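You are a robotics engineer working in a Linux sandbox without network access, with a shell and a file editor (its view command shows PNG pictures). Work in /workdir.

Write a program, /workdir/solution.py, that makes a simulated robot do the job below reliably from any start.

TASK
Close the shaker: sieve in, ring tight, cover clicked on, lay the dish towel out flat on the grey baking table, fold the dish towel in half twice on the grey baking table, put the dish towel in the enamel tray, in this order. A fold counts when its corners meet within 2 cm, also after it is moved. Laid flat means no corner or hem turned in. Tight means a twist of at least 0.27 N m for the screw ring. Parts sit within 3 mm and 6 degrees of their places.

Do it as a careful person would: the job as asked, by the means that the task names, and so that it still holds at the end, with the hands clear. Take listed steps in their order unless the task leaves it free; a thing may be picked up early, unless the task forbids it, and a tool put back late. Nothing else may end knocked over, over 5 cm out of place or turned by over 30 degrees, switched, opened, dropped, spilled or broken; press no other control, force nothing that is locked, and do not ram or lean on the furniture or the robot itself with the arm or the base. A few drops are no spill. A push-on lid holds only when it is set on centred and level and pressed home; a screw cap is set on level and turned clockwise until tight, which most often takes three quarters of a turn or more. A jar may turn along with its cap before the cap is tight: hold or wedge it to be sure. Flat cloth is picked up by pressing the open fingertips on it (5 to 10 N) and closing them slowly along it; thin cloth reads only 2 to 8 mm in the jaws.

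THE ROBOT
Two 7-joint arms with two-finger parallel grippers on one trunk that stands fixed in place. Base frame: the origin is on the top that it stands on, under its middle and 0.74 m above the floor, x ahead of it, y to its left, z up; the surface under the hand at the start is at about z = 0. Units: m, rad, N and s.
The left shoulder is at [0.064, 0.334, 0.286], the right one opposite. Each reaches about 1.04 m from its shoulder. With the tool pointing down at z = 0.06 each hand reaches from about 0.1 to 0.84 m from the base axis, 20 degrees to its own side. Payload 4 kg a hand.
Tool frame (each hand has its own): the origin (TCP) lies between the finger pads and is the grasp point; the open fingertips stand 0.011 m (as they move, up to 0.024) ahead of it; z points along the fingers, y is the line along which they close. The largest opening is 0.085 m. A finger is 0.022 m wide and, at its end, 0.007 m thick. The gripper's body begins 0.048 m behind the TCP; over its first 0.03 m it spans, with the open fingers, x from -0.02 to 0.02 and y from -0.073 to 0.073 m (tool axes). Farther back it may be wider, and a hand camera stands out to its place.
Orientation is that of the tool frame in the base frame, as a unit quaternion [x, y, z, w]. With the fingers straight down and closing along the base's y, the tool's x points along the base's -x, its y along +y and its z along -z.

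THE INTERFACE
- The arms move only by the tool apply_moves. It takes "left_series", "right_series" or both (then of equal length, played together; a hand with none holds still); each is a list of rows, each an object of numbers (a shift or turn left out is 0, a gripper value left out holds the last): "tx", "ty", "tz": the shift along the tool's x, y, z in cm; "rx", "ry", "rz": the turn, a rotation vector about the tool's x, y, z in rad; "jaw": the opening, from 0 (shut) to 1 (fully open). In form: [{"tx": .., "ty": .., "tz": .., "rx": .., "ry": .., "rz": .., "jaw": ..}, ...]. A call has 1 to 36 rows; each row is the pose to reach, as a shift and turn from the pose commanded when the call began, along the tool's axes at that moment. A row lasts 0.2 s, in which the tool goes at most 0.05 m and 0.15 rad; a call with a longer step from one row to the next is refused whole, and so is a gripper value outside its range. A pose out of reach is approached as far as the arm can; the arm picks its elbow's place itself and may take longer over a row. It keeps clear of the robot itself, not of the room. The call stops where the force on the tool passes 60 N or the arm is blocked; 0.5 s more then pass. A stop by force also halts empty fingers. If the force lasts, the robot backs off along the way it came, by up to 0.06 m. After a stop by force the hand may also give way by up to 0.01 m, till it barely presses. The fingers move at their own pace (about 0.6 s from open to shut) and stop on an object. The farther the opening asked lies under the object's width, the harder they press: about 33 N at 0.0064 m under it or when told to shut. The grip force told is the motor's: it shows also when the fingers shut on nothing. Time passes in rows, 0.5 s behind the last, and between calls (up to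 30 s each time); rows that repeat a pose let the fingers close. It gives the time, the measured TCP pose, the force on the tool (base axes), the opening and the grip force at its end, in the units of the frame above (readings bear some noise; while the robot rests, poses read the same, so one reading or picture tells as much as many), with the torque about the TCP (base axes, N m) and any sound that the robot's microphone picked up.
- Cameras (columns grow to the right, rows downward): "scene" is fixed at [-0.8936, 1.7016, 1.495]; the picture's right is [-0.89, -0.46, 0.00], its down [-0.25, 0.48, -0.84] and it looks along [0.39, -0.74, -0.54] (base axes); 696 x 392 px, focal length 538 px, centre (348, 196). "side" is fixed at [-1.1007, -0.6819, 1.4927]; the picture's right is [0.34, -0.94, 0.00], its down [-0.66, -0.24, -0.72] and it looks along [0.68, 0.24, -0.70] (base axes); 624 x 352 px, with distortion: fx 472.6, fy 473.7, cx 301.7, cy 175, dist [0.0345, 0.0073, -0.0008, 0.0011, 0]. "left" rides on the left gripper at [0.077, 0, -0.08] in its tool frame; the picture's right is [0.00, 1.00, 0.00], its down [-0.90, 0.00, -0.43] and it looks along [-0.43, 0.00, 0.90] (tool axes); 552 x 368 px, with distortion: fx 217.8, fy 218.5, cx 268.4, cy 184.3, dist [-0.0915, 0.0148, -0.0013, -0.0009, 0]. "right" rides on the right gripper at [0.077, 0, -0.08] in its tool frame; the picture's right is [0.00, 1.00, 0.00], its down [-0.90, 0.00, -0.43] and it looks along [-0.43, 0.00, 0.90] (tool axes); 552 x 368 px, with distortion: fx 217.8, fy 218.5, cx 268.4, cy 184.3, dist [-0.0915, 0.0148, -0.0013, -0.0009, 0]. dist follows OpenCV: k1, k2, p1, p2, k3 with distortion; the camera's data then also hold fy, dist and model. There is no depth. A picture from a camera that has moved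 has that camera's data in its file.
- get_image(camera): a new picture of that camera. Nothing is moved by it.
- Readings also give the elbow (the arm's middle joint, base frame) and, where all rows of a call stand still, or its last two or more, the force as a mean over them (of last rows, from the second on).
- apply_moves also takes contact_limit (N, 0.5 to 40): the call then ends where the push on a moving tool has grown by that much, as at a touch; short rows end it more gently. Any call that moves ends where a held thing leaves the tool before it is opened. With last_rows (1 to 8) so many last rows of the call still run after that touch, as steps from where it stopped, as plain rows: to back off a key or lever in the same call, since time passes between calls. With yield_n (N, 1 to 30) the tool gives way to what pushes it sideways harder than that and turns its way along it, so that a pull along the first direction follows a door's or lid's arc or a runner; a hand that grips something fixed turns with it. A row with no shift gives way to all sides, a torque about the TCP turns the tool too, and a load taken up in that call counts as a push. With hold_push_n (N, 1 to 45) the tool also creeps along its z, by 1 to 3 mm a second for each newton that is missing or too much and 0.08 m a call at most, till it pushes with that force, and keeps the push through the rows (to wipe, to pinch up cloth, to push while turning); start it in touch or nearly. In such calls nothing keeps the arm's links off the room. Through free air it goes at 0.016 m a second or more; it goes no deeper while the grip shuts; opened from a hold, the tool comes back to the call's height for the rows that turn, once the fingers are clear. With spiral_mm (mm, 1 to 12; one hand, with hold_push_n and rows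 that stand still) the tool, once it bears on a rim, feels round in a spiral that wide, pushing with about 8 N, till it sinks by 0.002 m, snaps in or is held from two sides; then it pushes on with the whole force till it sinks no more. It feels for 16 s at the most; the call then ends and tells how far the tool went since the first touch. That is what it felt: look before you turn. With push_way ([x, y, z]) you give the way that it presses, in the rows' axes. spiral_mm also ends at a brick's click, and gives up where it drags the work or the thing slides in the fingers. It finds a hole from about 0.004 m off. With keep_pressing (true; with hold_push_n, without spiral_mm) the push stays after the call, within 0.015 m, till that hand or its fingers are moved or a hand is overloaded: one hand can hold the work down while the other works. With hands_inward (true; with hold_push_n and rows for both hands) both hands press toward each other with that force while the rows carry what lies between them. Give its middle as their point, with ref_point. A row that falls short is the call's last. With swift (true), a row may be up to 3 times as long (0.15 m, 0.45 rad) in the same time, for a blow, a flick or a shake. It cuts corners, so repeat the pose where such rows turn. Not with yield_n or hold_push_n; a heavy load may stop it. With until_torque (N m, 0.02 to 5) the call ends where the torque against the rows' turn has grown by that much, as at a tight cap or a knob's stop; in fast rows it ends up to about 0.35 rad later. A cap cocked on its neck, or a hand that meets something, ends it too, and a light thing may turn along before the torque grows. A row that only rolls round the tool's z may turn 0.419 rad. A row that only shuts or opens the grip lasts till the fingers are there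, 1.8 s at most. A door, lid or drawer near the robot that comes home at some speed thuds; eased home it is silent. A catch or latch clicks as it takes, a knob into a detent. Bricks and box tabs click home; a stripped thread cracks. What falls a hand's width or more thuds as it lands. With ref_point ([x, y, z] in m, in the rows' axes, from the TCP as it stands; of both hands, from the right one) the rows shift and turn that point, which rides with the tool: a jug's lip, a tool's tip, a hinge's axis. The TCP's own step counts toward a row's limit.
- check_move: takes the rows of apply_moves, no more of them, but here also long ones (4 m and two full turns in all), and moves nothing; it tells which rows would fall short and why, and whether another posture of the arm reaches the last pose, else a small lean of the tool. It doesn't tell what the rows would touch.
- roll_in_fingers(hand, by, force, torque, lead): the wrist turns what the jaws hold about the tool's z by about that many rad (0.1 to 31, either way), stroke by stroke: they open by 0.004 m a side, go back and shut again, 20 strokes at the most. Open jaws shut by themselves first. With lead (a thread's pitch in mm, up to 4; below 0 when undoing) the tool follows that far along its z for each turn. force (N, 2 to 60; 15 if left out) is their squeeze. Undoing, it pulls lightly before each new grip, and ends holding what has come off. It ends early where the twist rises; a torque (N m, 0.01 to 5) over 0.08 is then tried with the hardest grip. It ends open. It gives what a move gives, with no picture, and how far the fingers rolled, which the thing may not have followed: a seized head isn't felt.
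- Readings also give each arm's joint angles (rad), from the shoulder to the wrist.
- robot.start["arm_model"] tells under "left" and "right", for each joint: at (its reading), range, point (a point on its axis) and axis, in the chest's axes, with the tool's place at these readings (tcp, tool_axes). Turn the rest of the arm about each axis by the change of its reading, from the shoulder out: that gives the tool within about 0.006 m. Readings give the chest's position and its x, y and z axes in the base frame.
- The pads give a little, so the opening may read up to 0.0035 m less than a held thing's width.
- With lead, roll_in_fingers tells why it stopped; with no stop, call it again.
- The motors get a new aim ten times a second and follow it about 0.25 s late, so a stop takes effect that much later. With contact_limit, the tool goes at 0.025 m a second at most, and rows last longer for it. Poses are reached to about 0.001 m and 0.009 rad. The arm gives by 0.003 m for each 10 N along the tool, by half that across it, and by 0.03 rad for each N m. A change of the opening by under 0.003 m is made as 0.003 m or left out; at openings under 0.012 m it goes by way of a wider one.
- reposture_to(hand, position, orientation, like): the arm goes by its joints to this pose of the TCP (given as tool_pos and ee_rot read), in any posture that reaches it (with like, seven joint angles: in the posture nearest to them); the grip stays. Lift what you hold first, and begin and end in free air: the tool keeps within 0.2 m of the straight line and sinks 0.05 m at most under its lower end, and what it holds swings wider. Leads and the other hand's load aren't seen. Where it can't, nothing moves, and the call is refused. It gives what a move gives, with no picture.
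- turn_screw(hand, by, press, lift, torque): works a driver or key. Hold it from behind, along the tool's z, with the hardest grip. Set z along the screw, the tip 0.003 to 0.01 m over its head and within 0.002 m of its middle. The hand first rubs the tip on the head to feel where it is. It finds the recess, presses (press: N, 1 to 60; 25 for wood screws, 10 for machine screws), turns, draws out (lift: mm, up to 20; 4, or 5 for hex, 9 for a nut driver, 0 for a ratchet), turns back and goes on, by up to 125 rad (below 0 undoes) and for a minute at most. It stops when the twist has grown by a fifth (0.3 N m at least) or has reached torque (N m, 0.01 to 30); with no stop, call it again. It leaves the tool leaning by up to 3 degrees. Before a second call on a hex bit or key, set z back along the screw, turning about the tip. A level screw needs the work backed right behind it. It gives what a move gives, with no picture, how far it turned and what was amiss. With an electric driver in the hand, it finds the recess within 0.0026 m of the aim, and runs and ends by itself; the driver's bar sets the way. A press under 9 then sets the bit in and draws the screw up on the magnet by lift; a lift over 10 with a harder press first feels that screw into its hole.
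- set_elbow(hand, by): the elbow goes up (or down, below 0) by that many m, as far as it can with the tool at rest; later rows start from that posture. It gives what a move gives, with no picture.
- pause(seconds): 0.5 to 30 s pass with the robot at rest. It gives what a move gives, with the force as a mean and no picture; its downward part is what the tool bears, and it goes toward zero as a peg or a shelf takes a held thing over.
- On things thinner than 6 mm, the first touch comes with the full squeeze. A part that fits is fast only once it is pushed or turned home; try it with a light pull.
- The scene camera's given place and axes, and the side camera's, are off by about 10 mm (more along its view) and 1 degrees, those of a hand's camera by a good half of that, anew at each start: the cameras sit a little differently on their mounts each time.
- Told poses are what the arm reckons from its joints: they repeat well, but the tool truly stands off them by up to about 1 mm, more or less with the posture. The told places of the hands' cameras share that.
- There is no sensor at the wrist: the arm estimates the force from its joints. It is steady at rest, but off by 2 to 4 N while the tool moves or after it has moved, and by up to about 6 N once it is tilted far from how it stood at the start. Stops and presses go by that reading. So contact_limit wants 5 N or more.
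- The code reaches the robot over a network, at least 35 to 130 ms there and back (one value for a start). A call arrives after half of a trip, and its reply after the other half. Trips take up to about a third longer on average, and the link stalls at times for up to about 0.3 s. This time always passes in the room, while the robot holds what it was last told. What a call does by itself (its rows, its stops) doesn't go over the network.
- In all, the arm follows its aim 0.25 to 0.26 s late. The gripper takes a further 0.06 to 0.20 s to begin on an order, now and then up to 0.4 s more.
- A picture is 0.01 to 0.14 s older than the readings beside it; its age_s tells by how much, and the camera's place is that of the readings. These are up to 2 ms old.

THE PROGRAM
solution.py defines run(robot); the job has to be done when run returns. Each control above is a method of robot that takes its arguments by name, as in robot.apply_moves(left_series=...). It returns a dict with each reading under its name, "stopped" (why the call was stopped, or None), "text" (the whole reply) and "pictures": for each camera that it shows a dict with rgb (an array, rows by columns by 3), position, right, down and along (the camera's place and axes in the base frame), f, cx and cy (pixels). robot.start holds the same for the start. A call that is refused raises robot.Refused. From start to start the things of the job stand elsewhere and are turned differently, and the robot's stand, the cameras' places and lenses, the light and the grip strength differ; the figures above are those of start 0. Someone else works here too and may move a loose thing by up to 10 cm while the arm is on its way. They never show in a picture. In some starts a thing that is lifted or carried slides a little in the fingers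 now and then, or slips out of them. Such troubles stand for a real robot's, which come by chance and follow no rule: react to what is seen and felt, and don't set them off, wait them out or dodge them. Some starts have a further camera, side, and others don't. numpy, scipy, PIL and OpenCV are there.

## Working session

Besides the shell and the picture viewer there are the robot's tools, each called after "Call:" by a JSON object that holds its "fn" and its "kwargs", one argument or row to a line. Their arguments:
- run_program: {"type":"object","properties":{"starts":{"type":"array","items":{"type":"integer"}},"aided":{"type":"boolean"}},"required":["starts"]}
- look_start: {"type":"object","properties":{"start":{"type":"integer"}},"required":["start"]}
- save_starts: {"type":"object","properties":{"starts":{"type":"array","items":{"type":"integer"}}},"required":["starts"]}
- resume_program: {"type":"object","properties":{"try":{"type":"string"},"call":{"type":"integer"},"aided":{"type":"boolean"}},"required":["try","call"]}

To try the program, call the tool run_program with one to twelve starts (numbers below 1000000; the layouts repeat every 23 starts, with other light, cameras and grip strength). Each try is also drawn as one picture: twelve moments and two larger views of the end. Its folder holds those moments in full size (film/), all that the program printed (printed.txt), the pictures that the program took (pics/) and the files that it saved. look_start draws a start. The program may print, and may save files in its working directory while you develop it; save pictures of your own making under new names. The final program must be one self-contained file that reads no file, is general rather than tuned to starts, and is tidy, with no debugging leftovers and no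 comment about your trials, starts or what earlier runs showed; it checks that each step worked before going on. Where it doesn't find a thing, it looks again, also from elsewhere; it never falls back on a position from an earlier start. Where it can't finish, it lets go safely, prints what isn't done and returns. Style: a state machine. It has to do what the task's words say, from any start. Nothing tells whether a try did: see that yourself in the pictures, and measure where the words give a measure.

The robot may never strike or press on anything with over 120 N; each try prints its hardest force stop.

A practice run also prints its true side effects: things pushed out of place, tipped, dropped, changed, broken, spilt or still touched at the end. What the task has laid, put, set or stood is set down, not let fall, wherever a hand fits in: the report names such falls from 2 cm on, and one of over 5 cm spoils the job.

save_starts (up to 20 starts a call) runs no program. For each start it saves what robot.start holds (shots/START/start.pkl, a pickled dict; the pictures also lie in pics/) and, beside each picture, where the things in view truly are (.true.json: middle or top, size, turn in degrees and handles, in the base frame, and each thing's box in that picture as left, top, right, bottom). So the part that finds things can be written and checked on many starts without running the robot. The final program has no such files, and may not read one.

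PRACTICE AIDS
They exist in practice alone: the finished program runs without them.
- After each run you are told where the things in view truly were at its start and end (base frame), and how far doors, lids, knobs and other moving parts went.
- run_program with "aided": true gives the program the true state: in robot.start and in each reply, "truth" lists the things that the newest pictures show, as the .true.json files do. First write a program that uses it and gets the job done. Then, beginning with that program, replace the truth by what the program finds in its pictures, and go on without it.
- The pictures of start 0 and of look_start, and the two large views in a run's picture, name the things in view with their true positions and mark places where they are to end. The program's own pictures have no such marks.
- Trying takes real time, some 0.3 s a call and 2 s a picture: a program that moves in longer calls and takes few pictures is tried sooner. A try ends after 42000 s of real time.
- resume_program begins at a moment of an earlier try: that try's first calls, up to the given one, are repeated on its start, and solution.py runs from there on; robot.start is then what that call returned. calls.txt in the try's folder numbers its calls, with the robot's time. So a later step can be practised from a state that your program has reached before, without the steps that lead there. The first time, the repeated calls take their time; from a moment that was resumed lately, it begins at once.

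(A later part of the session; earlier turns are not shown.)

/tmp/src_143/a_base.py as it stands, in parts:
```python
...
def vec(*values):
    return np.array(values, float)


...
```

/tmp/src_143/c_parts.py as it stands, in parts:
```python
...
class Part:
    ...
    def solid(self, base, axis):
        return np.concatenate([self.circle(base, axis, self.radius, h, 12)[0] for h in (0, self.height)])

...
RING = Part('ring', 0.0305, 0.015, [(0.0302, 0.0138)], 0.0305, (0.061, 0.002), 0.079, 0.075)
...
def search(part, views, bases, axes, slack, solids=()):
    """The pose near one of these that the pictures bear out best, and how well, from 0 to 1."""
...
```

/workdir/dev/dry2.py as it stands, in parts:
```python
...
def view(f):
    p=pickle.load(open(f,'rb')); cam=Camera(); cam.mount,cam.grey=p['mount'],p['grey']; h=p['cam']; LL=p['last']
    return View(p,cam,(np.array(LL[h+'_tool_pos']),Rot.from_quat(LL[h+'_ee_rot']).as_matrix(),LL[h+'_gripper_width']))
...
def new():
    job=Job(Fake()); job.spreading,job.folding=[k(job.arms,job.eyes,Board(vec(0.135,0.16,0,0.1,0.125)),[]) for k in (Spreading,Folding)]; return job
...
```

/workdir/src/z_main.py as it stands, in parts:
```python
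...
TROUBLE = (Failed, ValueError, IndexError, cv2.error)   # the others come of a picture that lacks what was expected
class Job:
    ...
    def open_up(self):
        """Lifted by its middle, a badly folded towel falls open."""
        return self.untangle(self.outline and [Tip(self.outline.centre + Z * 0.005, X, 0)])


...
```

```bash
cd /workdir; cat src/f_towel.py
```

```text
# ---------------------------------------------------------------- handling the towel

EMPTY = 0.0006                  # jaws that read less hold nothing
THINNEST = 0.0013               # jaws that read less have only nipped the hem
BLUNTEST = 0.0095               # a corner that lacks more of a right angle is turned in
TALLEST = 0.009                 # a corner that stands up higher is bent back


def touching(point, axes, width, clearance, out):
    """Where the TCP stands when the pads are just over a point near an edge of the cloth; `out` leads off the cloth.

    A pitched hand touches with one corner of each pad, which has to be on the cloth as well as the pad's middle.
    """
    raised = axes[:, 0] * np.clip(0.11 * axes[2, 0], -0.011, 0.011)
    share = np.clip(0.5 - 0.7 * unit(raised) @ out, 0, 1)
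    return point + Z * clearance - axes[:, 2] * tip_ahead(width) + raised * (share, share, 1)


def holding(point, axes, width=None):
    """The pose in which the shut fingertips are at a point."""
    return to(point - axes[:, 2] * tip_ahead(0), axes, width)


def leaning(way, angle):
    """The turn that leans a hand's wrist toward a level direction."""
    return turned(np.cross(Z, way) * angle)


def trailing(depth, run):
    """Steps (along, up) that lay hanging cloth down such that its hem is drawn along from the first touch."""
    lying = np.array([length for length in (1e-4, 0.012, 0.03, 0.06, 0.1, 0.15, 0.2) if length < 0.7 * depth])
    pull, hanging = 0.4 * lying, depth - lying
    drawn = (run - depth) * 0.8 * np.minimum(0.3 + lying / 0.02, 1)
    return [*zip(drawn + lying + pull * np.arcsinh(hanging / pull), np.hypot(hanging, pull) - pull), (run, 0.013)]


def outward(corners):
    """The ways in which the corners of a polygon point."""
    sides = unit(np.roll(corners, -1, axis=0) - corners)
    return unit(np.roll(sides, 1, axis=0) - sides)


def inward_ways(corners, index):
    """The ways from a rectangle's corner along its short side and along its long one."""
    sides = corners[[index - 1, (index + 1) % 4]] - corners[index]
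    return unit(sides[np.argsort(norm(sides))])


def off_wall(position):
    """The nearest place in which a hand can turn freely."""
    return np.minimum(position, (0.6, 1, 1))


def off_shoulder(hand, point):
    """The turn that leans a hand far enough from its shoulder to reach down to a point close by it."""
    away = (point - SHOULDER[hand]) * [1, 1, 0]
    return leaning(unit(away), np.clip((0.29 - norm(away)) / 0.3, 0, 0.5))


def yaw_of(axes):
    return heading(axes[:, 1]) - PI / 2


def wrist_roll(hand, position, yaw):
    """About how far the last joint of a hand that points down is from the middle of its range."""
    return wrapped(yaw - PI - heading(position - SHOULDER[hand]))


def pinch_axes(hand, point, way, turn=0.0, posts=()):
    """A hand's axes for a pinch that closes along `way` as nearly as reach allows and can then make that turn."""
    offset, pitch = np.mgrid[-1.5:1.51:0.05, -0.6:0.61:0.025].reshape(2, -1)
    easy = heading(point - SHOULDER[hand]) + PI + 0.4 * SIDE[hand] - turn / 2
    yaw = easy + wrapped(heading(way) + PI / 2 + offset - easy, PI)
    wrist = norm((point - SHOULDER[hand])[:2] + 0.31 * (np.sin(pitch) * [np.cos(yaw), np.sin(yaw)]).T)
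    centres, radii = hand_spheres(-Z * tip_ahead(0), np.eye(3), 0.04)
    wallward = -np.c_[np.cos(yaw) * np.cos(pitch), np.sin(yaw), np.cos(yaw) * np.sin(pitch)]
    body = point[0] + (wallward @ centres.T + radii - 0.07 * centres[:, 2])[:, -10:].max(axis=1)
    trouble = np.abs(wrist - np.clip(wrist, 0.275, 0.7)) + np.maximum(body + 0.016 - WALL_X, 0)
    camera = point[:2] - ((0.077 * np.cos(pitch) - 0.109 * np.sin(pitch)) * [np.cos(yaw), np.sin(yaw)]).T
    for top, radius in posts:
        trouble += np.maximum(radius + 0.042 - norm(camera - top[:2]), 0)
    best = np.argmin(offset ** 2 + pitch ** 2 + 100 * trouble)
    return down(yaw[best], pitch[best])


def corner_keys(spots):
    """Given a point and the way out at a corner for each hand: key poses by the fingertips' inset and height."""
    axes = {h: pinch_axes(h, *spots[h]) for h in spots}

    def key(inset, height, lean=0.0, width=None):
        tilted = {h: leaning(out, lean) @ axes[h] for h, (_, out) in spots.items()}
        return {h: to(touching(point - out * inset, tilted[h], 0, height, out), tilted[h], width)
                for h, (point, out) in spots.items()}

    return key


class Towel:
    """What all work on the towel shares: looking at it, pinching it up and letting it go."""

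    MIDDLE = vec(0.48, 0, 0)    # of the free part of the table in front of both arms
    SURVEY = {h: to((0.49, 0.18 * SIDE[h], 0.28), inward(h, 0), OPEN) for h in HANDS}
    ASIDE = {h: to((0.47, 0.45 * SIDE[h], 0.25), inward(h, 0.6), OPEN) for h in HANDS}

    def __init__(self, arms, eyes, board, red_things):
        self.arms, self.eyes, self.board = arms, eyes, board
        self.red_things = red_things    # outlines of what must not be taken for the towel

    def take_posture(self):
        self.arms.go({h: to(at_height(self.arms.place(h), 0.28), width=OPEN) for h in HANDS})
        for hand in sorted(HANDS, key=lambda h: SIDE[h] * self.arms.place(h)[1]):   # the one more in the way goes first
            self.arms.reposture(hand, *self.SURVEY[hand][:2])

    def approach(self, key):
        """Move empty hands through free air; each wrist turns away from the wall, and the way that it can go."""
        arms, keys = self.arms, [{}, {}, {}, {}]
        for hand, (goal, axes, width) in key.items():
            start, now = arms.place(hand), arms.axes(hand)
            turn = (wrist_roll(hand, goal, yaw_of(axes)) - wrist_roll(hand, start, yaw_of(now))
                    + heading(goal - SHOULDER[hand]) - heading(start - SHOULDER[hand]))
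            swings = max(abs(turn), Rot.from_matrix(now.T @ axes).magnitude()) > 0.3
            if swings and start[0] > 0.6:
                keys[0][hand] = to(off_wall(start))
            if abs(turn) > 2.8:
                keys[1][hand] = to(off_wall(at_height((start + goal) / 2, max(start[2], goal[2]))),
                                   down(yaw_of(now) + turn / 2), width)
            keys[2][hand] = to(off_wall(goal) if swings else goal, axes, width)
            if swings and goal[0] > 0.6:
                keys[3] = key
        for part in filter(None, keys):
            arms.leave(part)

    def outline(self, *hands, centre=MIDDLE, reach=(0.25, 0.38), height=0.002):
        outline = Outline(Plan([self.eyes.look(h) for h in hands], centre, reach, self.red_things, height))
        draw(self.arms, outline)  # DEV
        return outline

    def survey(self, stations=SURVEY, height=0.002):
        """Look down on the working area with both cameras; a flipped wrist or a drifted elbow is set right."""
        with contextlib.suppress(Failed):
            self.approach(stations)
        for hand, (position, axes, _) in stations.items():
            joints = self.arms.reading[hand + '_joint angles']
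            if joints[5] < 0 or abs(joints[2]) > 1.1 or norm(self.arms.place(hand) - position) > 0.01:
                self.arms.reposture(hand, position, axes)
        return self.outline(*HANDS, height=height)

    def find(self):
        """Points of the towel, wherever it lies."""
        stations = [('right', (0.36, -0.22, 0.24), down(1.1 * PI)), *[(h, *self.SURVEY[h][:2]) for h in HANDS],
                    ('right', (0.42, -0.6, 0.28), down(0.8 * PI, 0.1)), ('left', (0.38, 0.3, 0.28), down(PI))]
        for hand, position, axes in stations:
            points = red_patch(self.eyes.look_from(hand, vec(*position), axes), self.red_things)
            if points is not None:
                return points
        raise Failed('the towel was not found')

    def clear(self, tip):
        """Whether the fingers have room round a tip."""
        return (self.board.beyond(tip.place)[0] > 0.04 and tip.place[0] < WALL_X - 0.03
                and all(norm((tip.place - top)[:2]) > radius + 0.075 for top, radius in self.arms.posts))

    def tip(self, hand):
        """Where a shut hand's fingertips are."""
        return self.arms.place(hand) + self.arms.axes(hand)[:, 2] * tip_ahead(0)

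    def holds(self, hand):
        return EMPTY < self.arms.width(hand) < 0.02

    def check_hold(self, *hands):
        for hand in hands:
            if not self.holds(hand):
                raise Failed(f'the {hand} hand does not hold the towel')

    def press(self, spots, openings, push, clearance, step=0.0, anchored=False):
        """Press the fingertips on the cloth and take the jaws through these openings.

        Spots gives a point, the hand's axes and the way out for each hand. The hand tilts so that the outer finger
        is lower by `step`. If anchored, the inner finger stays where it is, and so does the cloth behind it.
        """
        arms, width = self.arms, openings[0]

        def tilted(hand, opening):
            _, axes, out = spots[hand]
            return leaning(out, math.asin(step / (max(opening, 0.016) + 0.004))) @ axes

        def pose(hand, opening):
            drawn_in = max(tip_ahead(width) - tip_ahead(opening), 0)
            shift = tilted(hand, width)[:, 2] * 0.02 - tilted(hand, opening)[:, 2] * (0.02 - drawn_in)
            return goals[hand] + shift - anchored * spots[hand][2] * (width - opening) / 2, tilted(hand, opening), opening

        goals = {h: touching(spots[h][0], tilted(h, width), width, clearance, spots[h][2]) for h in spots}
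        self.approach({h: to(goals[h] + Z * 0.06, tilted(h, width), width) for h in spots})
        arms.leave({h: to(goals[h]) for h in spots})
        rows = {h + '_series': arms.series(h, [pose(h, w) for w in (width, width, *openings)]) for h in spots}
        arms.call('apply_moves', **rows, hold_push_n=push)

    def pinch(self, spots, width, push=7, clearance=0.004, **manner):
        """Pinch the cloth up from the table."""
        self.press(spots, [*np.arange(width, 0.012, -0.01), 0], push, clearance, **manner)
        snap(self.eyes, 'shut', list(spots))  # DEV

    def release(self, *hands, width=0.04):
        """Open these hands where they are and lift them off the cloth."""
        self.arms.leave({**{h: to(width=width) for h in hands}, 'rows': 2})
        self.arms.leave({h: to(self.arms.place(h) + Z * 0.06) for h in hands})

    def check_layers(self, thinnest, thickest):
        """Let go again unless the jaws' openings show the right number of layers; thinnest is given for each hand."""
        for hand, least in thinnest.items():
            width = self.arms.width(hand)
            if not least < width < thickest:
                self.release(*thinnest, width=0.05)
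                raise Failed(f'the {hand} fingers did not get the right layers ({1000 * width:.1f} mm)')

    def bend_back(self, spots, thickest, width=0.055):
        """Grip standing tips over these spots and bend them the other way by peeling them back; tells whether there were any.

        A tip that reads thicker than is given for its hand is gripped double. It would be creased anew, and is let go.
        """
        arms, key = self.arms, corner_keys(spots)
        arms.leave(key(0, 0.003, width=width))
        arms.leave({**key(0, 0.003, width=0), 'rows': 3})
        held = [h for h in spots if self.holds(h) and arms.width(h) < thickest[h]]
        say('BEND', {h: arms.width(h) for h in spots})  # DEV
        if held:
            key = corner_keys({h: spots[h] for h in held})
            with contextlib.suppress(Parted):
                arms.go(key(0.005, 0.02), key(0.04, 0.04, 0.15), key(0.075, 0.02, 0.3), key(0.08, 0.005, 0.3), {'rows': 2},
                        key(0.05, 0.035), key(0.004, 0.014), step=0.02)
        self.release(*spots, width=0.035)
        return bool(held)

    def let_go(self):
        """Lay down in the working area what the hands still hold, and open them."""
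        arms, held = self.arms, [h for h in HANDS if self.holds(h)]
        arms.leave({h: to(at_height(arms.place(h), max(arms.place(h)[2], 0.09)), None, 0 if h in held else 0.04) for h in HANDS})
        if len(held) == 1:
            self.approach({OTHER[held[0]]: self.ASIDE[OTHER[held[0]]]})
            arms.travel(held[0], vec(0.47, 0.28 * SIDE[held[0]], 0.12), inward(held[0], 0))
        if held:
            shift = X * (0.47 - np.mean([arms.place(h)[0] for h in held]))
            arms.leave({h: to(at_height(arms.place(h) + shift, 0.09)) for h in held})
            arms.leave({h: to(at_height(arms.place(h), 0.04)) for h in held})
            self.release(*held)


class Spreading(Towel):
    """Untangles the towel and lays it out flat, with its long sides across in front of the robot."""

    NEAR, FAR = 0.265, 0.69     # between which the towel is laid
    FARTHEST = 0.656            # at which a hand gets between its hem and the wall
    OFFSET = -0.04              # of its middle, such that the right hand reaches its left hem
    last_held = ()              # where the fingers let it go; the same grip again would keep the same pleats

    def pinch_tips(self, tips, turns, inset=0.012, width=0.046):
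        """Pinch up tips of the towel, such that the hands can make these turns afterwards."""
        points = {h: tip.place - tip.out * inset for h, tip in tips.items()}
        self.pinch({h: (points[h], pinch_axes(h, points[h], tip.out, turns[h], self.arms.posts), tip.out)
                    for h, tip in tips.items()}, width, step=0.0012)
        self.arms.leave({h: to(self.arms.place(h) + Z * 0.025) for h in tips})

    def take(self, hand, tip):
        """Grip the towel at a tip, or farther in if the hand stays empty."""
        for inset, width in ((0.011, 0.042), (0.022, 0.07)):
            self.pinch_tips({hand: tip}, {hand: 0}, inset, width)
            if THINNEST < self.arms.width(hand) < 0.012:
                return
            self.release(hand)
        raise Failed('the towel could not be pinched up')

    def take_first(self):
        """Grip the towel by the tip that sticks out farthest; tells with which hand."""
        points = self.find()
        centre = np.median(points, axis=0)
        hand = 'left' if centre[1] > 0.05 else 'right'
        end = points[np.argmax(norm(points - centre) - 2 * np.maximum(0.2 - points[:, 0], 0))]
        axes = pinch_axes(hand, end, np.cross(Z, end - SHOULDER[hand]))
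        self.approach({hand: holding(at_height(end, 0.13), axes, OPEN), OTHER[hand]: self.ASIDE[OTHER[hand]]})
        outline = self.outline(hand, centre=end, reach=(0.2, 0.2))
        tips = [tip for tip in outline.tips() if norm(tip.place - end) < 0.07 and self.clear(tip)]
        if not tips:
            raise Failed('the towel shows no tip')
        tip = max(tips, key=lambda tip: norm(tip.place - centre) - 0.1 * tip.angle)
        say('first', hand, end, tip.place, tip.out, tip.angle)  # DEV
        self.take(hand, tip)
        return hand

    def drag(self, hand):
< truncated lines 292-376 >
... arms.series(h, [to(place + shifts[h] * share, axes) for share in np.clip(np.arange(-3, 8) / 5, 0, 1)])
                for h, (place, axes, _) in key(0.05, 0.003).items()}
        arms.call('apply_moves', **rows, hold_push_n=14)
        arms.leave({h: to(arms.place(h) + Z * 0.05) for h in spots})

    def draw_nearer(self, corners):
        excess, room = corners[:, 0].max() - self.FARTHEST, corners[:, 0].min() - self.NEAR
        outs, shift = outward(corners), unit(corners[2] - corners[1]) * np.clip((excess + room) / 2, excess + 0.004, excess + 0.018)
        self.slide({'left': (corners[2], outs[2]), 'right': (corners[3], outs[3])}, {h: shift + Y * SIDE[h] * 0.002 for h in HANDS})

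    def draw_packet_nearer(self, corners):
        middle = corners[np.argsort(corners[:, 0])[:2]].mean(axis=0)
        self.slide({'left': (middle, -X)}, {'left': X * (self.FARTHEST - 0.008 - corners[:, 0].max())})

    def square_up(self, corners):
        """Take the skew out of the weave by drawing the ends of the shorter diagonal apart."""
        left, right = corners[[1, 3] if skew(corners) > 0 else [2, 0]]
        out, pull = unit(left - right), 0.0032 + 0.36 * abs(skew(corners))
        self.slide({'left': (left, out), 'right': (right, -out)}, {'left': out * pull, 'right': -out * pull})

    def size_up(self, spots):
        """Look at corners from over the towel and from straight above: a tip that stands up shifts between the views."""
        key, sights = corner_keys(spots), {h: [] for h in spots}
        for move, inset in ((self.approach, 0.125), (self.arms.leave, 0.008)):
            move(key(inset, 0.04, width=0.06))
            for hand, (corner, out) in spots.items():
                view = self.eyes.look(hand)
                ahead, aside = cloth_near(view, corner, out, self.red_things)
                reach, blunt = ahead.max(), apex(ahead, aside)[0] - ahead.max()
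                sights[hand].append((reach, blunt, (corner + out * reach - view.place) @ out / view.place[2]))
        found = {}
        for hand, (corner, out) in spots.items():
            (reach, own_reach), (_, blunt), slants = np.transpose(sights[hand])
            height = (reach - own_reach) / (slants[0] - slants[1])
            found[hand] = Corner(corner + out * own_reach, height, blunt, max(blunt, -own_reach - 0.004))
            say('CORNER', hand, mm(corner[:2]), 'reach', mm([reach, own_reach]), 'lack', round(blunt * 1000, 1), 'height', mm(height), 'true', nearest_corner(self.arms, corner, out))  # DEV
        return found

    def wipe(self, hand, spot, missing):
        """Wipe a corner outward, which opens it if it lies turned over on top, and press it down."""
        key, start = corner_keys({hand: spot}), 0.045 + 2 * min(missing, 0.06)
        say('WIPE', hand)  # DEV
        self.approach(key(start, 0.05, width=0))
        for step in (key(start, 0.0045), {**key(0.008, 0.004), 'rows': 6}, {**key(0.008, -0.001), 'rows': 2}, key(0.008, 0.05)):
            self.arms.leave(step)

    def smooth(self, spots, missing, most):
        """Work on two corners, one for each hand, while they stand too tall or lack more than `most`, and get better."""
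        seen, flaw, wiped = {}, dict.fromkeys(spots, 1.0), set()
        to_wipe = {h: missing[h] for h in spots if missing[h] > 0.025}
        while spots:
            for hand, lack in to_wipe.items():
                self.wipe(hand, spots[hand], lack)
                wiped.add(hand)
            seen.update(self.size_up(spots))
            flawed = {h: seen[h] for h in spots if seen[h].lack > most or seen[h].height > TALLEST}
            before, flaw = flaw, {h: c.lack + c.height for h, c in flawed.items()}
            to_bend = {h: c for h, c in flawed.items()
                       if c.lack < 0.03 and (c.blunt > most or c.height > 0.005) and flaw[h] < before[h] - 0.003}
            to_wipe = {h: c.lack for h, c in flawed.items()
                       if h not in {*to_bend, *wiped} and c.lack > most and (c.blunt < most or c.height > 0.004)}
            if to_bend:
                slight = {h: c.blunt < BLUNTEST for h, c in to_bend.items()}
                self.bend_back({h: (c.tip - spots[h][1] * np.clip(c.height, 0.004, 0.005 if slight[h] else 0.02), spots[h][1])
                                for h, c in to_bend.items()}, {h: 0.00155 if slight[h] else 0.00175 for h in to_bend})
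            spots = {h: spots[h] for h in {**to_bend, **to_wipe}}
        return seen


class Folding(Towel):
    """Folds the towel by carrying one edge over onto the opposite one, and draws it into the tray."""

    DEPTH = 0.035               # how much of an edge the jaws take in
    INSET = 0.037               # how far from a corner they take it
    OVER_PACKET = {h: to(position - Y * 0.08, axes, OPEN) for h, (position, axes, _) in Towel.SURVEY.items()}
    AT_FAR_HEM = down(-PI / 2)
    OVER_TRAY = [to(position, down(yaw * PI), OPEN)
                 for position, yaw in (((0.2, -0.63, 0.31), 0.8), ((0.36, -0.6, 0.33), 1), ((0.2, -0.74, 0.3), 0.6))]
    pale = None                 # whether the far hem and the left one end in a pale stripe

    def scoop(self, edges, layers):
        """Turn up edges of the cloth between the jaws; edges gives a point, the hand's axes and the way out for each hand."""
        spots = {h: (point - out * (self.DEPTH - 0.013) / 2, axes, out) for h, (point, axes, out) in edges.items()}
        self.pinch(spots, self.DEPTH + 0.013, 9, 0.003 + 0.0012 * layers, step=0.001 * layers - 0.0004, anchored=True)
        self.arms.leave({h: holding(at_height(self.tip(h) - out * 0.003, 0.018), axes, 0) for h, (_, axes, out) in edges.items()})
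        snap(self.eyes, 'lifted', list(edges))  # DEV
        self.check_layers(dict.fromkeys(edges, EMPTY), 0.011 + 0.002 * layers)

    def stretch(self, edges, layers):
        """Pin the layers with the inner finger and stroke the top one out with the other, which unrolls its hem."""
        spots = {h: (point - out * (OPEN - 0.007), axes, out) for h, (point, axes, out) in edges.items()}
        self.press(spots, np.linspace(0.014, OPEN, 9), 7, 0.003 + 0.0012 * layers, step=-0.003, anchored=True)
        self.arms.leave({h: to(self.arms.place(h) + Z * 0.06) for h in edges})
        snap(self.eyes, 'stretched', ['left'])  # DEV

    def sight(self, hand, corner, out):
        """How far a corner under this hand lies from where it was thought to be."""
        try:
            return apex(*cloth_near(self.eyes.look(hand), corner, out, self.red_things)) @ [out, np.cross(Z, out)]
        except Failed:
            return np.zeros(3)

    def fold(self, edge, goal, leading, grips, draw, layers, allowance, splay=0.0):
        """Carry an edge over onto another; each is given by its corners for the left hand and the right one.

        The hands first draw the towel back. On the way the wrists are splayed to keep the arms apart. Over the goal
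        the hands aim anew, along the edge by the leading hand's corner. At last they stroke the edge out.
        """
        arms, lines, index = self.arms, [unit(left - right) for left, right in (edge, goal)], HANDS.index(leading)
        way, yaws, depth = unit((goal - edge).sum(axis=0)), [wrapped(heading(line), PI / 2) for line in lines], self.DEPTH
        self.scoop({h: (corner - lines[0] * SIDE[h] * self.INSET, turned(Z * yaws[0]) @ grip, -way)
                    for h, corner, grip in zip(HANDS, edge, grips)}, layers)
        spans, goal = vec(*[(self.tip(h) - edge[index]) @ lines[0] for h in HANDS])[:, None], goal - way * draw
        starts, ends = edge[index] + spans * lines[0] + way * (depth - draw), goal[index] + spans * lines[1] - way * depth
        radius, outs = norm(ends - starts).mean() / 2, [unit(way + lines[1] * SIDE[h]) for h in HANDS]

        def both(share, z, lean, ahead=0.0, width=0):
            turn, apart = turned(Z * np.interp(share, (0, 1), yaws)), splay * np.interp(share, (0, 0.15, 0.55, 0.89), (0, 1, 1, 0))
            return {h: holding(at_height(start + (end - start) * share + way * ahead, z),
                               leaning(way, lean + SIDE[h] * apart) @ turn @ grip, width)
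                    for h, start, end, grip in zip(HANDS, starts, ends, grips)}

        if draw > 0:
            arms.go(both(0, 0.016, 0), step=0.012)
        arc = (0.15, 0.44), (0.35, 0.74), (0.55, 0.81), (0.775, 0.66), (0.89, 0.38)
        arms.go(*[both(u, rise * radius, 0) for u, rise in arc], both(1, 0.035, 0.1, -0.02), soft=3)
        found = np.array([self.sight(*corner) for corner in zip(HANDS, goal, outs)])
        shifts = (found @ way)[:, None] * way + found[index] @ lines[1] * lines[1]
        say('SHIFT', mm(found), 'corners', mm(goal + shifts))  # DEV
        gaps(arms, 'hover')  # DEV
        ends += shifts + allowance
        arms.go(both(1, 0.01 + 0.002 * layers, 0.15), step=0.015)
        self.check_hold(*HANDS)
        snap(self.eyes, 'landed', ['left'])  # DEV
        arms.leave({**both(1, 0.02, 0.15, 0.008, 0.04), 'rows': 3})
        arms.leave(both(1, 0.022, 0, 0.03, None), both(1, 0.07, 0, 0.03, None), step=0.02)
        snap(self.eyes, 'stroked', ['left'])  # DEV
        self.stretch({h: (end + way * depth, turned(Z * yaws[1]) @ grip, way) for h, end, grip in zip(HANDS, ends, grips)}, 2 * layers)

    def crease(self, outline, corners):
        """Raise a ridge where the lower layer is to be gripped later; lying flat, it would slide off under the upper one."""
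        self.pale = outline.pale_hems(corners)
        across, along = inward_ways(corners, 1)
        edge = {'left': (corners[1] + along * self.INSET, turned(Z * heading(-across)) @ self.AT_FAR_HEM, -across)}
        self.scoop(edge, 1)
        self.release('left')
        _, far, near, _ = self.survey().corners((0.012, 0.07))
        if norm(far - near) < SHORT - 0.013:    # the ridge has stayed shut as a pleat
            self.stretch(edge, 1)

    def first_fold(self, corners):
        """The right hem goes onto the left one. The arms cross closely, so they begin in their plain postures."""
        for hand in HANDS:
            self.arms.reposture(hand, *self.SURVEY[hand][:2])
        grips = down(PI), down(PI, (max(corners[1, 0], corners[0, 0] - 0.02) - 0.53) / 0.32)
        self.approach({'right': holding(at_height(corners[0] - X * self.INSET, 0.07), grips[1], 0.048)})
        self.fold(corners[[3, 0]], corners[[2, 1]], 'right', grips, max(corners[1, 1] - 0.21, 0), 1, Y * 0.004, 0.2)

    def second_fold(self, corners):
        """The far hems go onto the near ones, a little to the left because towing makes the lower layers trail."""
        near, far = (pair[np.argsort(-pair[:, 1])] for pair in corners[np.argsort(corners[:, 0])].reshape(2, 2, 3))
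        self.fold(far, near, 'left', [self.AT_FAR_HEM] * 2, 0, 2, vec(0.002, 0.009, 0))

    def check_corner(self, hand, corners, toward, most, least, near=False, half=False):
        """Look from close above whether the towel's own corners meet at that corner of the packet which lies toward here.

        They may lie `most` apart, and the top layer's checks have to match a smooth towel's by `least`.
        That layer ends there in the flat towel's far hem (or its near one) and its left hem (in a half, its right one).
        """
        index = np.argmax(corners @ toward)
        corner, out, ways = corners[index], outward(corners)[index], inward_ways(corners, index)[::-1 if half else 1]
        axes = off_shoulder(hand, corner - out * 0.077) @ down(heading(out) + PI)
        before = to(self.arms.place(hand), self.arms.axes(hand))
        self.approach({hand: to(corner + Z * 0.144 - axes @ (0.077, 0, -0.08), axes, OPEN)})
        view = self.eyes.look(hand)
        self.approach({hand: before})
        tips, match = stack_corners(view, corner + Z * 0.004, ways, self.pale ^ (near, half), self.red_things, 0.021 if half else CHECK)
        gap = norm(tips[:, None] - tips).max()
        say('STAGGER', hand, mm(gap), mm(tips), mm(corner), np.round(ways, 3).tolist(), 'match %.2f' % match, 'pale', *(self.pale ^ (near, half)) * 1)  # DEV
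        if gap > most:
            raise Failed(f'the corners lie {1000 * gap:.0f} mm apart')
        if match < least:
            raise Failed('a hem lies rolled or pleated')

    def find_tray(self):
        views = []
        for station in self.OVER_TRAY:
            self.approach({**self.SURVEY, 'right': station})
            views.append(self.eyes.look('right'))
            try:
                return Tray(views)
            except Failed:
                pass
        raise Failed('the tray was not found')

    @staticmethod
    def tow_path(tip, ahead, tray):
        """The way for the towing fingers, from a curve for the point 0.2 m behind them that the towel turns about."""
        trail = tray.axes @ turned(Z * np.interp(heading(tray.axes[:, 0]), (-0.2, 0), (0.75, 0.63)))[:, 0]
        ends = at_height(tip - ahead * 0.225, 0), tray.centre - tray.axes @ (0.089, 0.056, 0) + trail * 0.2
        curve, shares = CubicHermiteSpline((0, 1), ends, (ahead * 0.62, trail * -0.62)), np.linspace(0.08, 1, 14)
        return curve(shares) + 0.2 * unit(curve(shares, 1)), unit(curve(shares, 1))

    def put_away(self, corners, tray):
        """Grip all layers at the corner where the creases meet, and tow the towel over the table into the tray."""
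        arms, index = self.arms, np.argmax(corners @ (1, -1, 0))
        tip, out = corners[index], outward(corners)[index]
        axes = pinch_axes('right', tip, out, -1.5)
        self.pinch({'right': (tip - out * 0.0255, axes, out)}, 0.065, 8, 0.008, step=0.0048)
        self.check_layers({'right': THINNEST}, 0.018)
        keys = [holding(at_height(tip - out * 0.01, 0.021), axes, 0)]
        ahead = unit(tip - corners[index - 2])
        points, ways = self.tow_path(tip, ahead, tray)
        for point, way in zip(points, ways):
            height = min(np.interp(tray.beyond(point), (0.03, 0.16), (0.09, 0.022)), 0.04 + 0.7 * norm(point - points[-1]))
            spin = turned(Z * (heading(way) - heading(ahead)))
            keys.append(holding(at_height(point, height), off_shoulder('right', point) @ spin @ axes))
        arms.move('right', *keys, to(keys[-1][0] - Z * 0.024), soft=3)
        self.check_hold('right')
        snap(self.eyes, 'towed', ['right'])  # DEV
        self.release('right', width=0.03)

    def see_in_tray(self, tray):
        """The towel's outline in the tray, and whether all of it lies inside the rim."""
        self.approach({'right': self.OVER_TRAY[0]})
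        view = self.eyes.look('right')
        with contextlib.suppress(Failed):
            tray = Tray([view])
        over_rim, lying = (Outline(Plan([view], tray.centre, (0.26, 0.26), height=height)) for height in (Tray.RIM, 0.012))
        draw(self.arms, lying)  # DEV
        say('INSIDE', tray.beyond(over_rim.points).max())  # DEV
        return lying, tray.beyond(over_rim.points).max() < 0.012
```

```bash
cd /workdir; cat dev/dry3.py; cat dev/t.py; cat dev/build.py; ls /tmp/dry | head
```

```text
exec(open('/workdir/dev/dry2.py').read().split("for d,n in")[0])
for d,n in (('119_start211',108),('119_start209',209),('119_start205',104)):
    job=new(); o=outline(d,n); job.spreading.survey=job.folding.survey=lambda:o; print(job.inspect(),job.corners[:,0]); job.draw_nearer(); job.square_up()
    try: job.crease()
    except Failed as e: print(e)
    print(job.first_fold(),job.folding.pale,[job.folding.tip(h).round(3) for h in HANDS])
for far in (0.61,0.65,0.662,0.666):
  try:
    job=new(); c=np.array([[far,-.055,0],[far-.002,0.19,0],[far-.342,0.195,0],[far-.337,-.05,0]]); job.folding.pale=np.array([True,False])
    job.spreading.approach(job.folding.OVER_PACKET)
    for t,k in ((Y-X,dict(near=True,half=True)),(Y+X,dict(half=True))):
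        try: job.folding.check_corner('left',c,t,0.015,0.79,**k)
        except Failed as e: print('check',e)
    job.folding.second_fold(c); print([job.folding.tip(h).round(3) for h in HANDS])
    class T: centre=vec(0.18,-0.64,0); axes=turned(Z*0.49); HALF=Tray.HALF; beyond=Tray.beyond
    far-=0.17; job.spreading.approach(job.folding.OVER_PACKET); job.folding.put_away(np.array([[far,-.055,0],[far-.005,0.19,0],[far-.172,0.195,0],[far-.168,-.05,0]]),T()); print(job.folding.tip('right').round(3))
  except Failed as e: print(far,e)

job=new(); job.corners=np.array([[.335,-.03,0],[.672,-.03,0],[.672,.21,0],[.335,.21,0]]); print(job.draw_half_nearer(),job.folding.tip('left').round(3))
for x,y in ((0.3,0.205),(0.29,0.19),(0.285,0.17),(0.31,0.22),(0.275,0.2)):
  for way in (1,-1):
    job=new(); job.arms.posts.append((vec(0.195,0.125,0.114),0.0305))
    c=np.array([[x+.337,y-.49,0],[x+.337,y,0],[x,y,0],[x,y-.49,0]]); tips=[Tip(a,b,PI/2) for a,b in zip(c,outward(c))]
    random.choice=lambda l:0.0035
    try: job.spreading.spread(tips[2:] if way>0 else tips[:2],c.mean(axis=0)); print(x,y,way,np.round(job.spreading.last_held,3).tolist())
    except Failed as e: print(x,y,way,e)
    try:
        key=corner_keys({'left':(c[2],outward(c)[2])}); job.spreading.approach(key(0.125,0.04,width=0.06)); job.arms.leave(key(0.008,0.04,width=0.06)); job.spreading.bend_back({'left':(c[2],outward(c)[2])},{'left':1}); job.spreading.wipe('left',(c[2],outward(c)[2]),0.03)
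    except Failed as e: print('smooth',e)
def run(robot):
    job = Job(robot)
    if robot.start.get('truth'): job.until = 1000
    job.run()
import sys,glob,re
"usage: build.py [final] [test.py]"
parts=[open(f).read() for f in sorted(glob.glob('/workdir/src/[a-z]_*.py'))]
src=''.join(parts)
args=sys.argv[1:]
if 'final' in args:
    src=''.join(l for l in src.splitlines(True) if not l.rstrip().endswith('# DEV'))
    src=re.sub(r'\n{4,}','\n\n\n',src).rstrip()+'\n'
else:
    src+='\n'+open('/workdir/dev/hooks.py').read()
    for a in args: src+='\n'+open(a).read()
open('/workdir/solution.py','w').write(src)
compile(src,'solution.py','exec')
log.txt
p023map.png
```

```bash
cd /workdir; sed -n 290,378p src/f_towel.py
```

```text
    def drag(self, hand):
        """Let the towel hang from one hand and draw it out across the table; gives its outline."""
        arms, other = self.arms, OTHER[hand]

        def pose(y, z, pitch):
            return {hand: to((0.47, SIDE[hand] * y, z), inward(hand, pitch), 0)}

        self.approach({other: self.ASIDE[other]})
        arms.go({hand: to(off_wall(at_height(arms.place(hand), 0.15)), width=0)})
        self.approach(pose(0.1, 0.27, 0.2))
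        arms.go(pose(0.05, 0.48, 1.1), pose(-0.2, 0.61, 1.42), pose(-0.28, 0.61, 1.42), soft=3)
        snap(self.eyes, 'hang', [other])  # DEV
        arms.go(pose(-0.17, 0.55, 1.35), pose(0.1, 0.29, 1.0), {**pose(0.34, 0.06, 0.6), other: self.SURVEY[other]},
                pose(0.4, 0.04, 0.6), soft=3)
        self.check_hold(hand)
        return self.outline(other)

    def untangle(self, tips=()):
        """Hand over hand until two opposite corners are held, then lay the towel out by them."""
        arms, tip = self.arms, min(tips, key=lambda tip: tip.angle, default=None)
        if tip is None:
            hand = self.take_first()
        else:
            hand = 'left' if tip.place[1] > 0 else 'right'
            self.approach({OTHER[hand]: self.ASIDE[OTHER[hand]]})
            self.take(hand, tip)
        for least in (0.55, 0.44, 0.44, 0):
            tips, other = self.drag(hand).tips(), OTHER[hand]
            if not tips:
                raise Failed("the towel's tail is not in view")
            tail = max(tips, key=lambda tip: norm(tip.place - arms.place(hand)))
            length = norm((tail.place - arms.place(hand))[:2])
            say('tail', tail.place, tail.angle, 'length', length)  # DEV
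            self.take(other, tail)
            if length > least:
                return self.lay_out({h: inward(h, 0) for h in HANDS}, 1, 0.28, 0.28)
            self.release(hand)
            hand = other

    def spread(self, ends, centre):
        """Lift the towel by the ends of a long hem and lay it out with the other side up."""
        tips = dict(zip(HANDS, sorted(ends, key=lambda end: -end.place[1])))
        way = np.sign(np.cross(centre - tips['right'].place, tips['left'].place - tips['right'].place)[2])
        turns = {h: wrapped(heading(vec(-way, -SIDE[h])) - heading(tips[h].out)) for h in HANDS}
        say('spread', way, turns)  # DEV
        self.pinch_tips(tips, turns)
        self.check_layers(dict.fromkeys(HANDS, THINNEST), 0.005)
        yaws = {h: yaw_of(self.arms.axes(h)) + turns[h] for h in HANDS}
        self.lay_out({h: down(yaws[h] + wrapped(-way * SIDE[h] * PI / 4 - yaws[h], PI)) for h in HANDS},
                     way, 0.26, 0.32, self.OFFSET)

    def lay_out(self, upright, way, widest, depth, offset=0.0):
        """Let the towel hang between the hands, `depth` long, and lay it down along x, this way."""
        arms, start = self.arms, self.NEAR if way > 0 else self.FAR
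        half = min(widest, norm((arms.place('left') - arms.place('right'))[:2]) / 2 - 0.01)

        def both(run, z, aside=0.0, width=0):
            x = start + way * run
            lean = leaning(-X, np.interp(x, (0.3, 0.6, 0.7), (-0.15, 0.2 + 0.4 * z, 0.35 + 1.1 * z)))
            return {h: holding(vec(x, offset + SIDE[h] * (half + aside), z), lean @ leaning(Y * SIDE[h], 0.5) @ upright[h], width)
                    for h in HANDS}

        arms.go({h: to(off_wall(at_height(arms.place(h), 0.1))) for h in HANDS}, both(0.2, 0.28), both(0.08, 0.37), both(0, 0.37), soft=3)
        self.check_hold(*HANDS)
        arms.go(both(0, 0.37, widest - half), step=0.003, contact_limit=6)
        half = (self.tip('left') - self.tip('right'))[1] / 2 - 0.003
        snap(self.eyes, 'taut', ['left'])  # DEV
        run = depth + 0.04
        arms.go(both(0, depth + 0.015), *[both(*step) for step in trailing(depth, run)], soft=3)
        self.check_hold(*HANDS)
        self.last_held = [self.tip(h) for h in HANDS]
        snap(self.eyes, 'laid')  # DEV
        arms.go({**both(run, 0.016, 0, 0.03), 'rows': 2})
        arms.leave(both(run, 0.07, 0.02, None))

    def in_place(self, corners):
        """Whether the towel lies such that both hands can work on it."""
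        return (unit(corners[1] - corners[0])[1] > 0.97 and -0.07 < corners[:, 1].mean() < 0.04
                and self.NEAR < corners[:, 0].min() and corners[:, 0].max() < 0.695)

    def slide(self, spots, shifts):
        """Press on the towel by two corners with shut fingers, and slide each over the table."""
        arms, key = self.arms, corner_keys(spots)
        self.approach(key(0.05, 0.05, width=0))
        arms.leave(key(0.05, 0.003))
        rows = {h + '_series': arms.series(h, [to(place + shifts[h] * share, axes) for share in np.clip(np.arange(-3, 8) / 5, 0, 1)])
                for h, (place, axes, _) in key(0.05, 0.003).items()}
        arms.call('apply_moves', **rows, hold_push_n=14)
```

```bash
cd /workdir; cat dev/dry2.py; cat dev/dry.py | head -80; cat dev/hooks.py
```

```text
import sys,glob,pickle,numpy as np,os,random
exec(open('/workdir/dev/dry.py').read().split("job=Job(Fake())")[0])
def view(f):
    p=pickle.load(open(f,'rb')); cam=Camera(); cam.mount,cam.grey=p['mount'],p['grey']; h=p['cam']; LL=p['last']
    return View(p,cam,(np.array(LL[h+'_tool_pos']),Rot.from_quat(LL[h+'_ee_rot']).as_matrix(),LL[h+'_gripper_width']))
def outline(d,n):
    return Outline(Plan([view('/workdir/runs/%s/p%03d%s.pkl'%(d,k,h)) for k,h in((n-1,'l'),(n,'r'))],Towel.MIDDLE,(0.25,0.38),[RING.solid(vec(0.196,0.125,0.087),Z)]))
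def new():
    job=Job(Fake()); job.spreading,job.folding=[k(job.arms,job.eyes,Board(vec(0.135,0.16,0,0.1,0.125)),[]) for k in (Spreading,Folding)]; return job
random.choice=lambda l:l[-1]
for d,n in (('118_start400',254),('118_start405',292),('118_start408',290),('118_start411',320)):
    job=new(); o=outline(d,n); job.spreading.survey=lambda:o; print(job.inspect(),job.first_fold(),job.folding.pale)
for n in (434,452,470,488,506):
    job=new(); o=outline('118_start409',n); job.spreading.survey=lambda:o; x=0.64 if n in(434,470,506) else 0.34
    job.spreading.last_held=[vec(x,.23,.013),vec(x,-.23,.013)]; print(job.inspect(),[t.place[:2] for t in job.hem],job.spread(),job.spreading.last_held)
import sys,glob,pickle,numpy as np,os,random
os.makedirs('/tmp/dry',exist_ok=True); os.chdir('/tmp/dry'); sys.path.insert(0,'/workdir')
import solution as S
from solution import *
class Fake:
    class Refused(Exception): pass
    def __init__(s):
        s.start=pickle.load(open('/workdir/shots/0/start.pkl','rb')); s.r={k:v for k,v in s.start.items() if k not in('pictures',)}; s.r['text']=''; s.r['stopped']=None
        for h in HANDS: s.r[h+'_tool_pos']=Towel.SURVEY[h][0].tolist(); s.r[h+'_ee_rot']=Rot.from_matrix(Towel.SURVEY[h][1]).as_quat().tolist()
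    def apply_moves(s,**k):
        s.r=dict(s.r)
        for h in HANDS:
            rows=k.get(h+'_series')
            if rows:
                R=Rot.from_quat(s.r[h+'_ee_rot']); w=rows[-1]
                s.r[h+'_tool_pos']=(np.array(s.r[h+'_tool_pos'])+R.apply([w['tx'],w['ty'],w['tz']])/100).tolist(); s.r[h+'_ee_rot']=(R*Rot.from_rotvec([w['rx'],w['ry'],w['rz']])).as_quat().tolist()
                for w in rows:
                    if 'jaw' in w: s.r[h+'_gripper_width']=max(w['jaw']*OPEN,random.choice([0.0012,0.0017,0.002,0.0035,0.0035]))
        s.r['time']+=1; return s.r
    def reposture_to(s,hand,position,orientation,like):
        s.r=dict(s.r); s.r[hand+'_tool_pos']=position; s.r[hand+'_ee_rot']=orientation; return s.r
    def get_image(s,camera): return {'pictures':{camera:pickle.load(open('/workdir/runs/110_start211/p002l.pkl','rb'))},'text':''}
S.keep=lambda *a,**k:None
job=Job(Fake()); job.spreading,job.folding=[k(job.arms,job.eyes,Board(vec(0.135,0.16,0,0.1,0.125)),[]) for k in (Spreading,Folding)]
job.corners=np.array([[.67,-.245,0],[.67,.245,0],[.333,.245,0],[.333,-.245,0]])
class O:
    def bluntness(s,c): return np.random.rand(4)*0.035
    def middle(s,a,b): return (a+b)/2
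    def face(s,c): return random.choice([-1,1])
job.outline=O()
real=S.cloth_near
def fake(view,corner,out,solids):
    a,b=np.mgrid[-0.06:0.03:0.002,-0.06:0.06:0.002]; m=(np.abs(b)<-a-random.choice([0,0,0,0.02]))&(a<-random.choice([0,0,0.005,0.012,0.02])); return a[m],b[m]
S.cloth_near=fake
for i in range(1):
    t=job.arms.reading['time']; job.smooth(); print(job.flaws.astype(int),job.arms.reading['time']-t,end='; ')
job.folding.centred=lambda e,a,w:e
for i in range(3):
  for f in (job.first_fold,lambda:job.folding.second_fold(job.outline,np.array([[.28,-.1,0],[.62,-.1,0],[.62,.14,0],[.28,.14,0]]),i%2),job.spreading.let_go,job.spreading.take_posture,lambda:job.folding.corner_gap(np.array([[.33,-.11,0],[.57,-.09,0],[.56,.08,0],[.31,.05,0]]))):
    try: print(f(),end=' ')
    except Failed as e: print(e,end='; ')
def keep(arms, camera, picture, cam=None, tag=''):
    name='p%03d%s'%(arms.calls,camera[0])
    d=dict(picture); d['last']={k:v for k,v in arms.reading.items() if k not in('pictures','arm_model')}; d['truth']=arms.truth; d['cam']=camera
    if cam: d['mount']=cam.mount.copy(); d['grey']=cam.grey
    pickle.dump(d,open(name+'.pkl','wb'))
    cv2.imwrite(name+tag+'.png',picture['rgb'][:,:,::-1])
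    if not tag: say(arms.calls,'pic',name)
def thing(arms,name):
    if not isinstance(name,str): name={'can':'shaker can','sieve':'sieve top','ring':'screw ring','cover':'dust cover'}[name.name]
    t=next((t for t in arms.truth or [] if t['name']==name),None)
    return t and {k:v for k,v in t.items() if k in('centre','tilt','own_corners','lies_open','yaw')}
    
def corners(arms):
    return np.array(thing(arms,'dish towel')['own_corners'])
def gaps(arms,tag):
    t=thing(arms,'dish towel')
    if not t: return say('GAPS',tag,'unseen')
    c=np.array(t['own_corners']); D=lambda i,j:int(1000*norm(c[i]-c[j]))
    say('GAPS',tag,' '.join('(%d %d %d)'%tuple(np.round(p*1000)) for p in c),'01:%d 32:%d 03:%d 12:%d 02:%d 13:%d'%(D(0,1),D(3,2),D(0,3),D(1,2),D(0,2),D(1,3)),t.get('lies_open'))
def snap(eyes,tag,hands=HANDS):
    for h in hands:
        p=eyes.arms.call('get_image',camera=h)['pictures'][h]; keep(eyes.arms,h,p,eyes.cameras.get(h),tag)
    gaps(eyes.arms,tag)
def lowest(arms):
    t=thing(arms,'dish towel')
    if not t: return 'unseen'
    c=np.array(t['own_corners']); return 'true', int(c[:,2].argmin()), c[c[:,2].argmin()].tolist()
def draw(arms,o):
    p=o.plan; im=cv2.applyColorMap(np.clip((p.dye+0.2)*200,0,255).astype(np.uint8),cv2.COLORMAP_TURBO)
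    for q,tr in zip(((o.points-p.origin)*1000).astype(int),o.true): im[q[0],q[1]]=255*tr
    t=thing(arms,'dish towel')
    for i,c in enumerate(t['own_corners'] if t else []):
        q=((np.array(c)-p.origin)*1000).astype(int); cv2.circle(im,(int(q[1]),int(q[0])),2,(255,0,255),-1)
    for tip in o.tips():
        q=((tip.place-p.origin)*1000).astype(int); r=(q+tip.out*30).astype(int); cv2.line(im,(int(q[1]),int(q[0])),(int(r[1]),int(r[0])),(255,255,255) if tip.angle<1.9 else (0,0,0),2)
    cv2.imwrite('p%03dmap.png'%arms.calls,im[::-1,::-1]); gaps(arms,'survey')
def start_no(): return int(os.getcwd().split('start')[-1]) if 'start' in os.getcwd() else 0
def setup(robot):
    job=Job(robot); arms,eyes,sh=job.arms,job.eyes,job.shaker; f='/workdir/dev/state_%d.pkl'%start_no()
    if not os.path.exists(f):
        sh.prepare()
        pickle.dump(({h:(c.mount,c.grey) for h,c in eyes.cameras.items()},sh.can,[RING.solid(*sh.loose[RING])] if RING in sh.loose else []),open(f,'wb'))
    cams,can,red=pickle.load(open(f,'rb'))
    job.spreading,job.folding=[k(arms,eyes,Board(vec(0.135,0.16,0,0.122,0.1)),red) for k in (Spreading,Folding)]
    for h in HANDS: eyes.cameras[h].mount,eyes.cameras[h].grey=cams[h]
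    arms.posts.append((vec(0.195,0.125,0.114),0.0305))
    return job
def peek(eyes,hand='left'):
    eyes.arms.call('get_image',camera=hand); return corners(eyes.arms)
def mm(v): return np.round(np.array(v)*1000).astype(int).tolist()
def restore(robot,run):
    import glob
    job=Job(robot); arms,eyes=job.arms,job.eyes
    for h in HANDS:
        d=pickle.load(open(sorted(glob.glob('/workdir/runs/%s/p*%s.pkl'%(run,h[0])))[-1],'rb'))
        eyes.cameras[h].mount,eyes.cameras[h].grey=d['mount'],d['grey']
    job.spreading,job.folding=[k(arms,eyes,Board(vec(0.135,0.16,0,0.122,0.1)),[RING.solid(vec(0.196,0.125,0.087),Z)]) for k in (Spreading,Folding)]
    arms.posts.append((vec(0.195,0.125,0.114),0.0305))
    return job
def nearest_corner(arms,corner,out):
    t=thing(arms,'dish towel')
    if not t: return None
    c=np.array(t['own_corners']); i=int(norm(c-corner).argmin()); return 'c%d'%i, 'd', mm((corner-c[i])@out), 'z', mm(c[i,2])
```

```bash
cd /workdir; python3 dev/build.py final; python3 dev/lint.py; cat > dev/dry4.py <<'EOF'
"replays recorded pictures through single states of the final build"
exec(open('/workdir/dev/dry2.py').read().split("random.choice=lambda")[0])
import re,traceback,collections
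def states(run):
    out=[]
    for l in open('/workdir/runs/%s/log.txt'%run):
        m=re.search(r'STATE (.*) call',l)
        if m: out.append([m.group(1),[],None])
        m=re.search(r'pic (p\d+[lr])',l)
        if m and out: out[-1][1].append(m.group(1))
        m=re.search(r'FAILED (.*)',l)
        if m and out: out[-1][2]=m.group(1)
    return out
class Out(Exception): pass
for run in sys.argv[1:]:
    job=new(); job.folding.pale=np.array([True,False]); red=[RING.solid(vec(0.196,0.125,0.087),Z)]
    job.spreading.red_things=job.folding.red_things=red
    st=states(run)
    for k,(name,pics,failed) in enumerate(st):
        if name not in ('crease','inspect half','inspect quarter','inspect tray','find tray','second fold','put away','draw nearer') and not (name=='inspect' and k+2<len(st) and st[k+2][0] in('crease','draw nearer')): continue
        pics=list(pics)
        def look(h):
            for p in pics:
                if p[-1]==h[0]:
                    pics.remove(p); look.last[h]=view('/workdir/runs/%s/%s.pkl'%(run,p)); break
            return look.last[h]
        look.last={}; job.eyes.look=look; job.arms.robot.r['time']=500
        try: nxt=job.states[name].action()
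        except TROUBLE as e: nxt='%s: %s'%(type(e).__name__,e)
        except Exception: traceback.print_exc(); nxt='CRASH'
        print(run,name,'->',nxt,'| was',failed or (st[k+1][0] if k+1<len(st) else 'end'))
        if name in ('inspect half','inspect quarter','inspect tray') and job.outline:
            keep=job.outline
            try: r=job.open_up()
            except TROUBLE as e: r='%s: %s'%(type(e).__name__,e)
            except Exception: traceback.print_exc(); r='CRASH'
            print('     open up ->',r)
EOF
ls -d runs/145*; cd /tmp/dry; time python3 /workdir/dev/dry4.py 145_start420 145_start423 2>&1 | tail -50
```

```text
unused: []
runs/145_start420
runs/145_start421
runs/145_start422
runs/145_start423
runs/145_start424
runs/145_start425
runs/145_start426
runs/145_start427
runs/145_start428
runs/145_start429
runs/145_start430
runs/145_start431
    return look.last[h]
           ~~~~~~~~~^^^
KeyError: 'left'
Traceback (most recent call last):
  File "/workdir/dev/dry4.py", line 34, in <module>
    try: r=job.open_up()
           ~~~~~~~~~~~^^
  File "/workdir/solution.py", line 2129, in open_up
    return self.untangle(self.outline and [Tip(self.outline.centre + Z * 0.005, X, 0)])
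           ~~~~~~~~~~~~~^^^^^^^^^^^^^^^^^^^^^^^^^^^^^^^^^^^^^^^^^^^^^^^^^^^^^^^^^^^^^^^
  File "/workdir/solution.py", line 2000, in untangle
    self.spreading.untangle(filter(self.spreading.clear, tips or self.outline.tips()) if self.outline else ())
    ~~~~~~~~~~~~~~~~~~~~~~~^^^^^^^^^^^^^^^^^^^^^^^^^^^^^^^^^^^^^^^^^^^^^^^^^^^^^^^^^^^^^^^^^^^^^^^^^^^^^^^^^^^
  File "/workdir/solution.py", line 1626, in untangle
    tips, other = self.drag(hand).tips(), OTHER[hand]
                  ~~~~~~~~~^^^^^^
  File "/workdir/solution.py", line 1614, in drag
    return self.outline(other)
           ~~~~~~~~~~~~^^^^^^^
  File "/workdir/solution.py", line 1449, in outline
    outline = Outline(Plan([self.eyes.look(h) for h in hands], centre, reach, self.red_things, height))
                            ~~~~~~~~~~~~~~^^^
  File "/workdir/dev/dry4.py", line 26, in look
    return look.last[h]
           ~~~~~~~~~^^^
KeyError: 'left'
145_start420 inspect -> inspect corners | was inspect corners
145_start420 crease -> inspect | was inspect
145_start420 inspect -> inspect corners | was inspect corners
145_start420 draw nearer -> inspect | was inspect
145_start420 inspect half -> second fold | was second fold
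     open up -> inspect
145_start420 second fold -> find tray | was find tray
145_start420 find tray -> inspect quarter | was inspect quarter
145_start420 inspect quarter -> put away | was put away
     open up -> inspect
145_start420 put away -> inspect tray | was inspect tray
145_start420 inspect tray -> done | was end
     open up -> CRASH
145_start423 inspect -> inspect corners | was inspect corners
145_start423 crease -> inspect | was inspect
145_start423 inspect half -> second fold | was second fold
     open up -> inspect
145_start423 second fold -> find tray | was find tray
145_start423 find tray -> inspect quarter | was inspect quarter
145_start423 inspect quarter -> put away | was put away
     open up -> inspect
145_start423 put away -> inspect tray | was inspect tray
145_start423 inspect tray -> Failed: the corners lie 17 mm apart | was inspect tray the corners lie 17 mm apart
     open up -> CRASH
real	0m3.996s
user	0m3.928s
sys	0m0.332s
```

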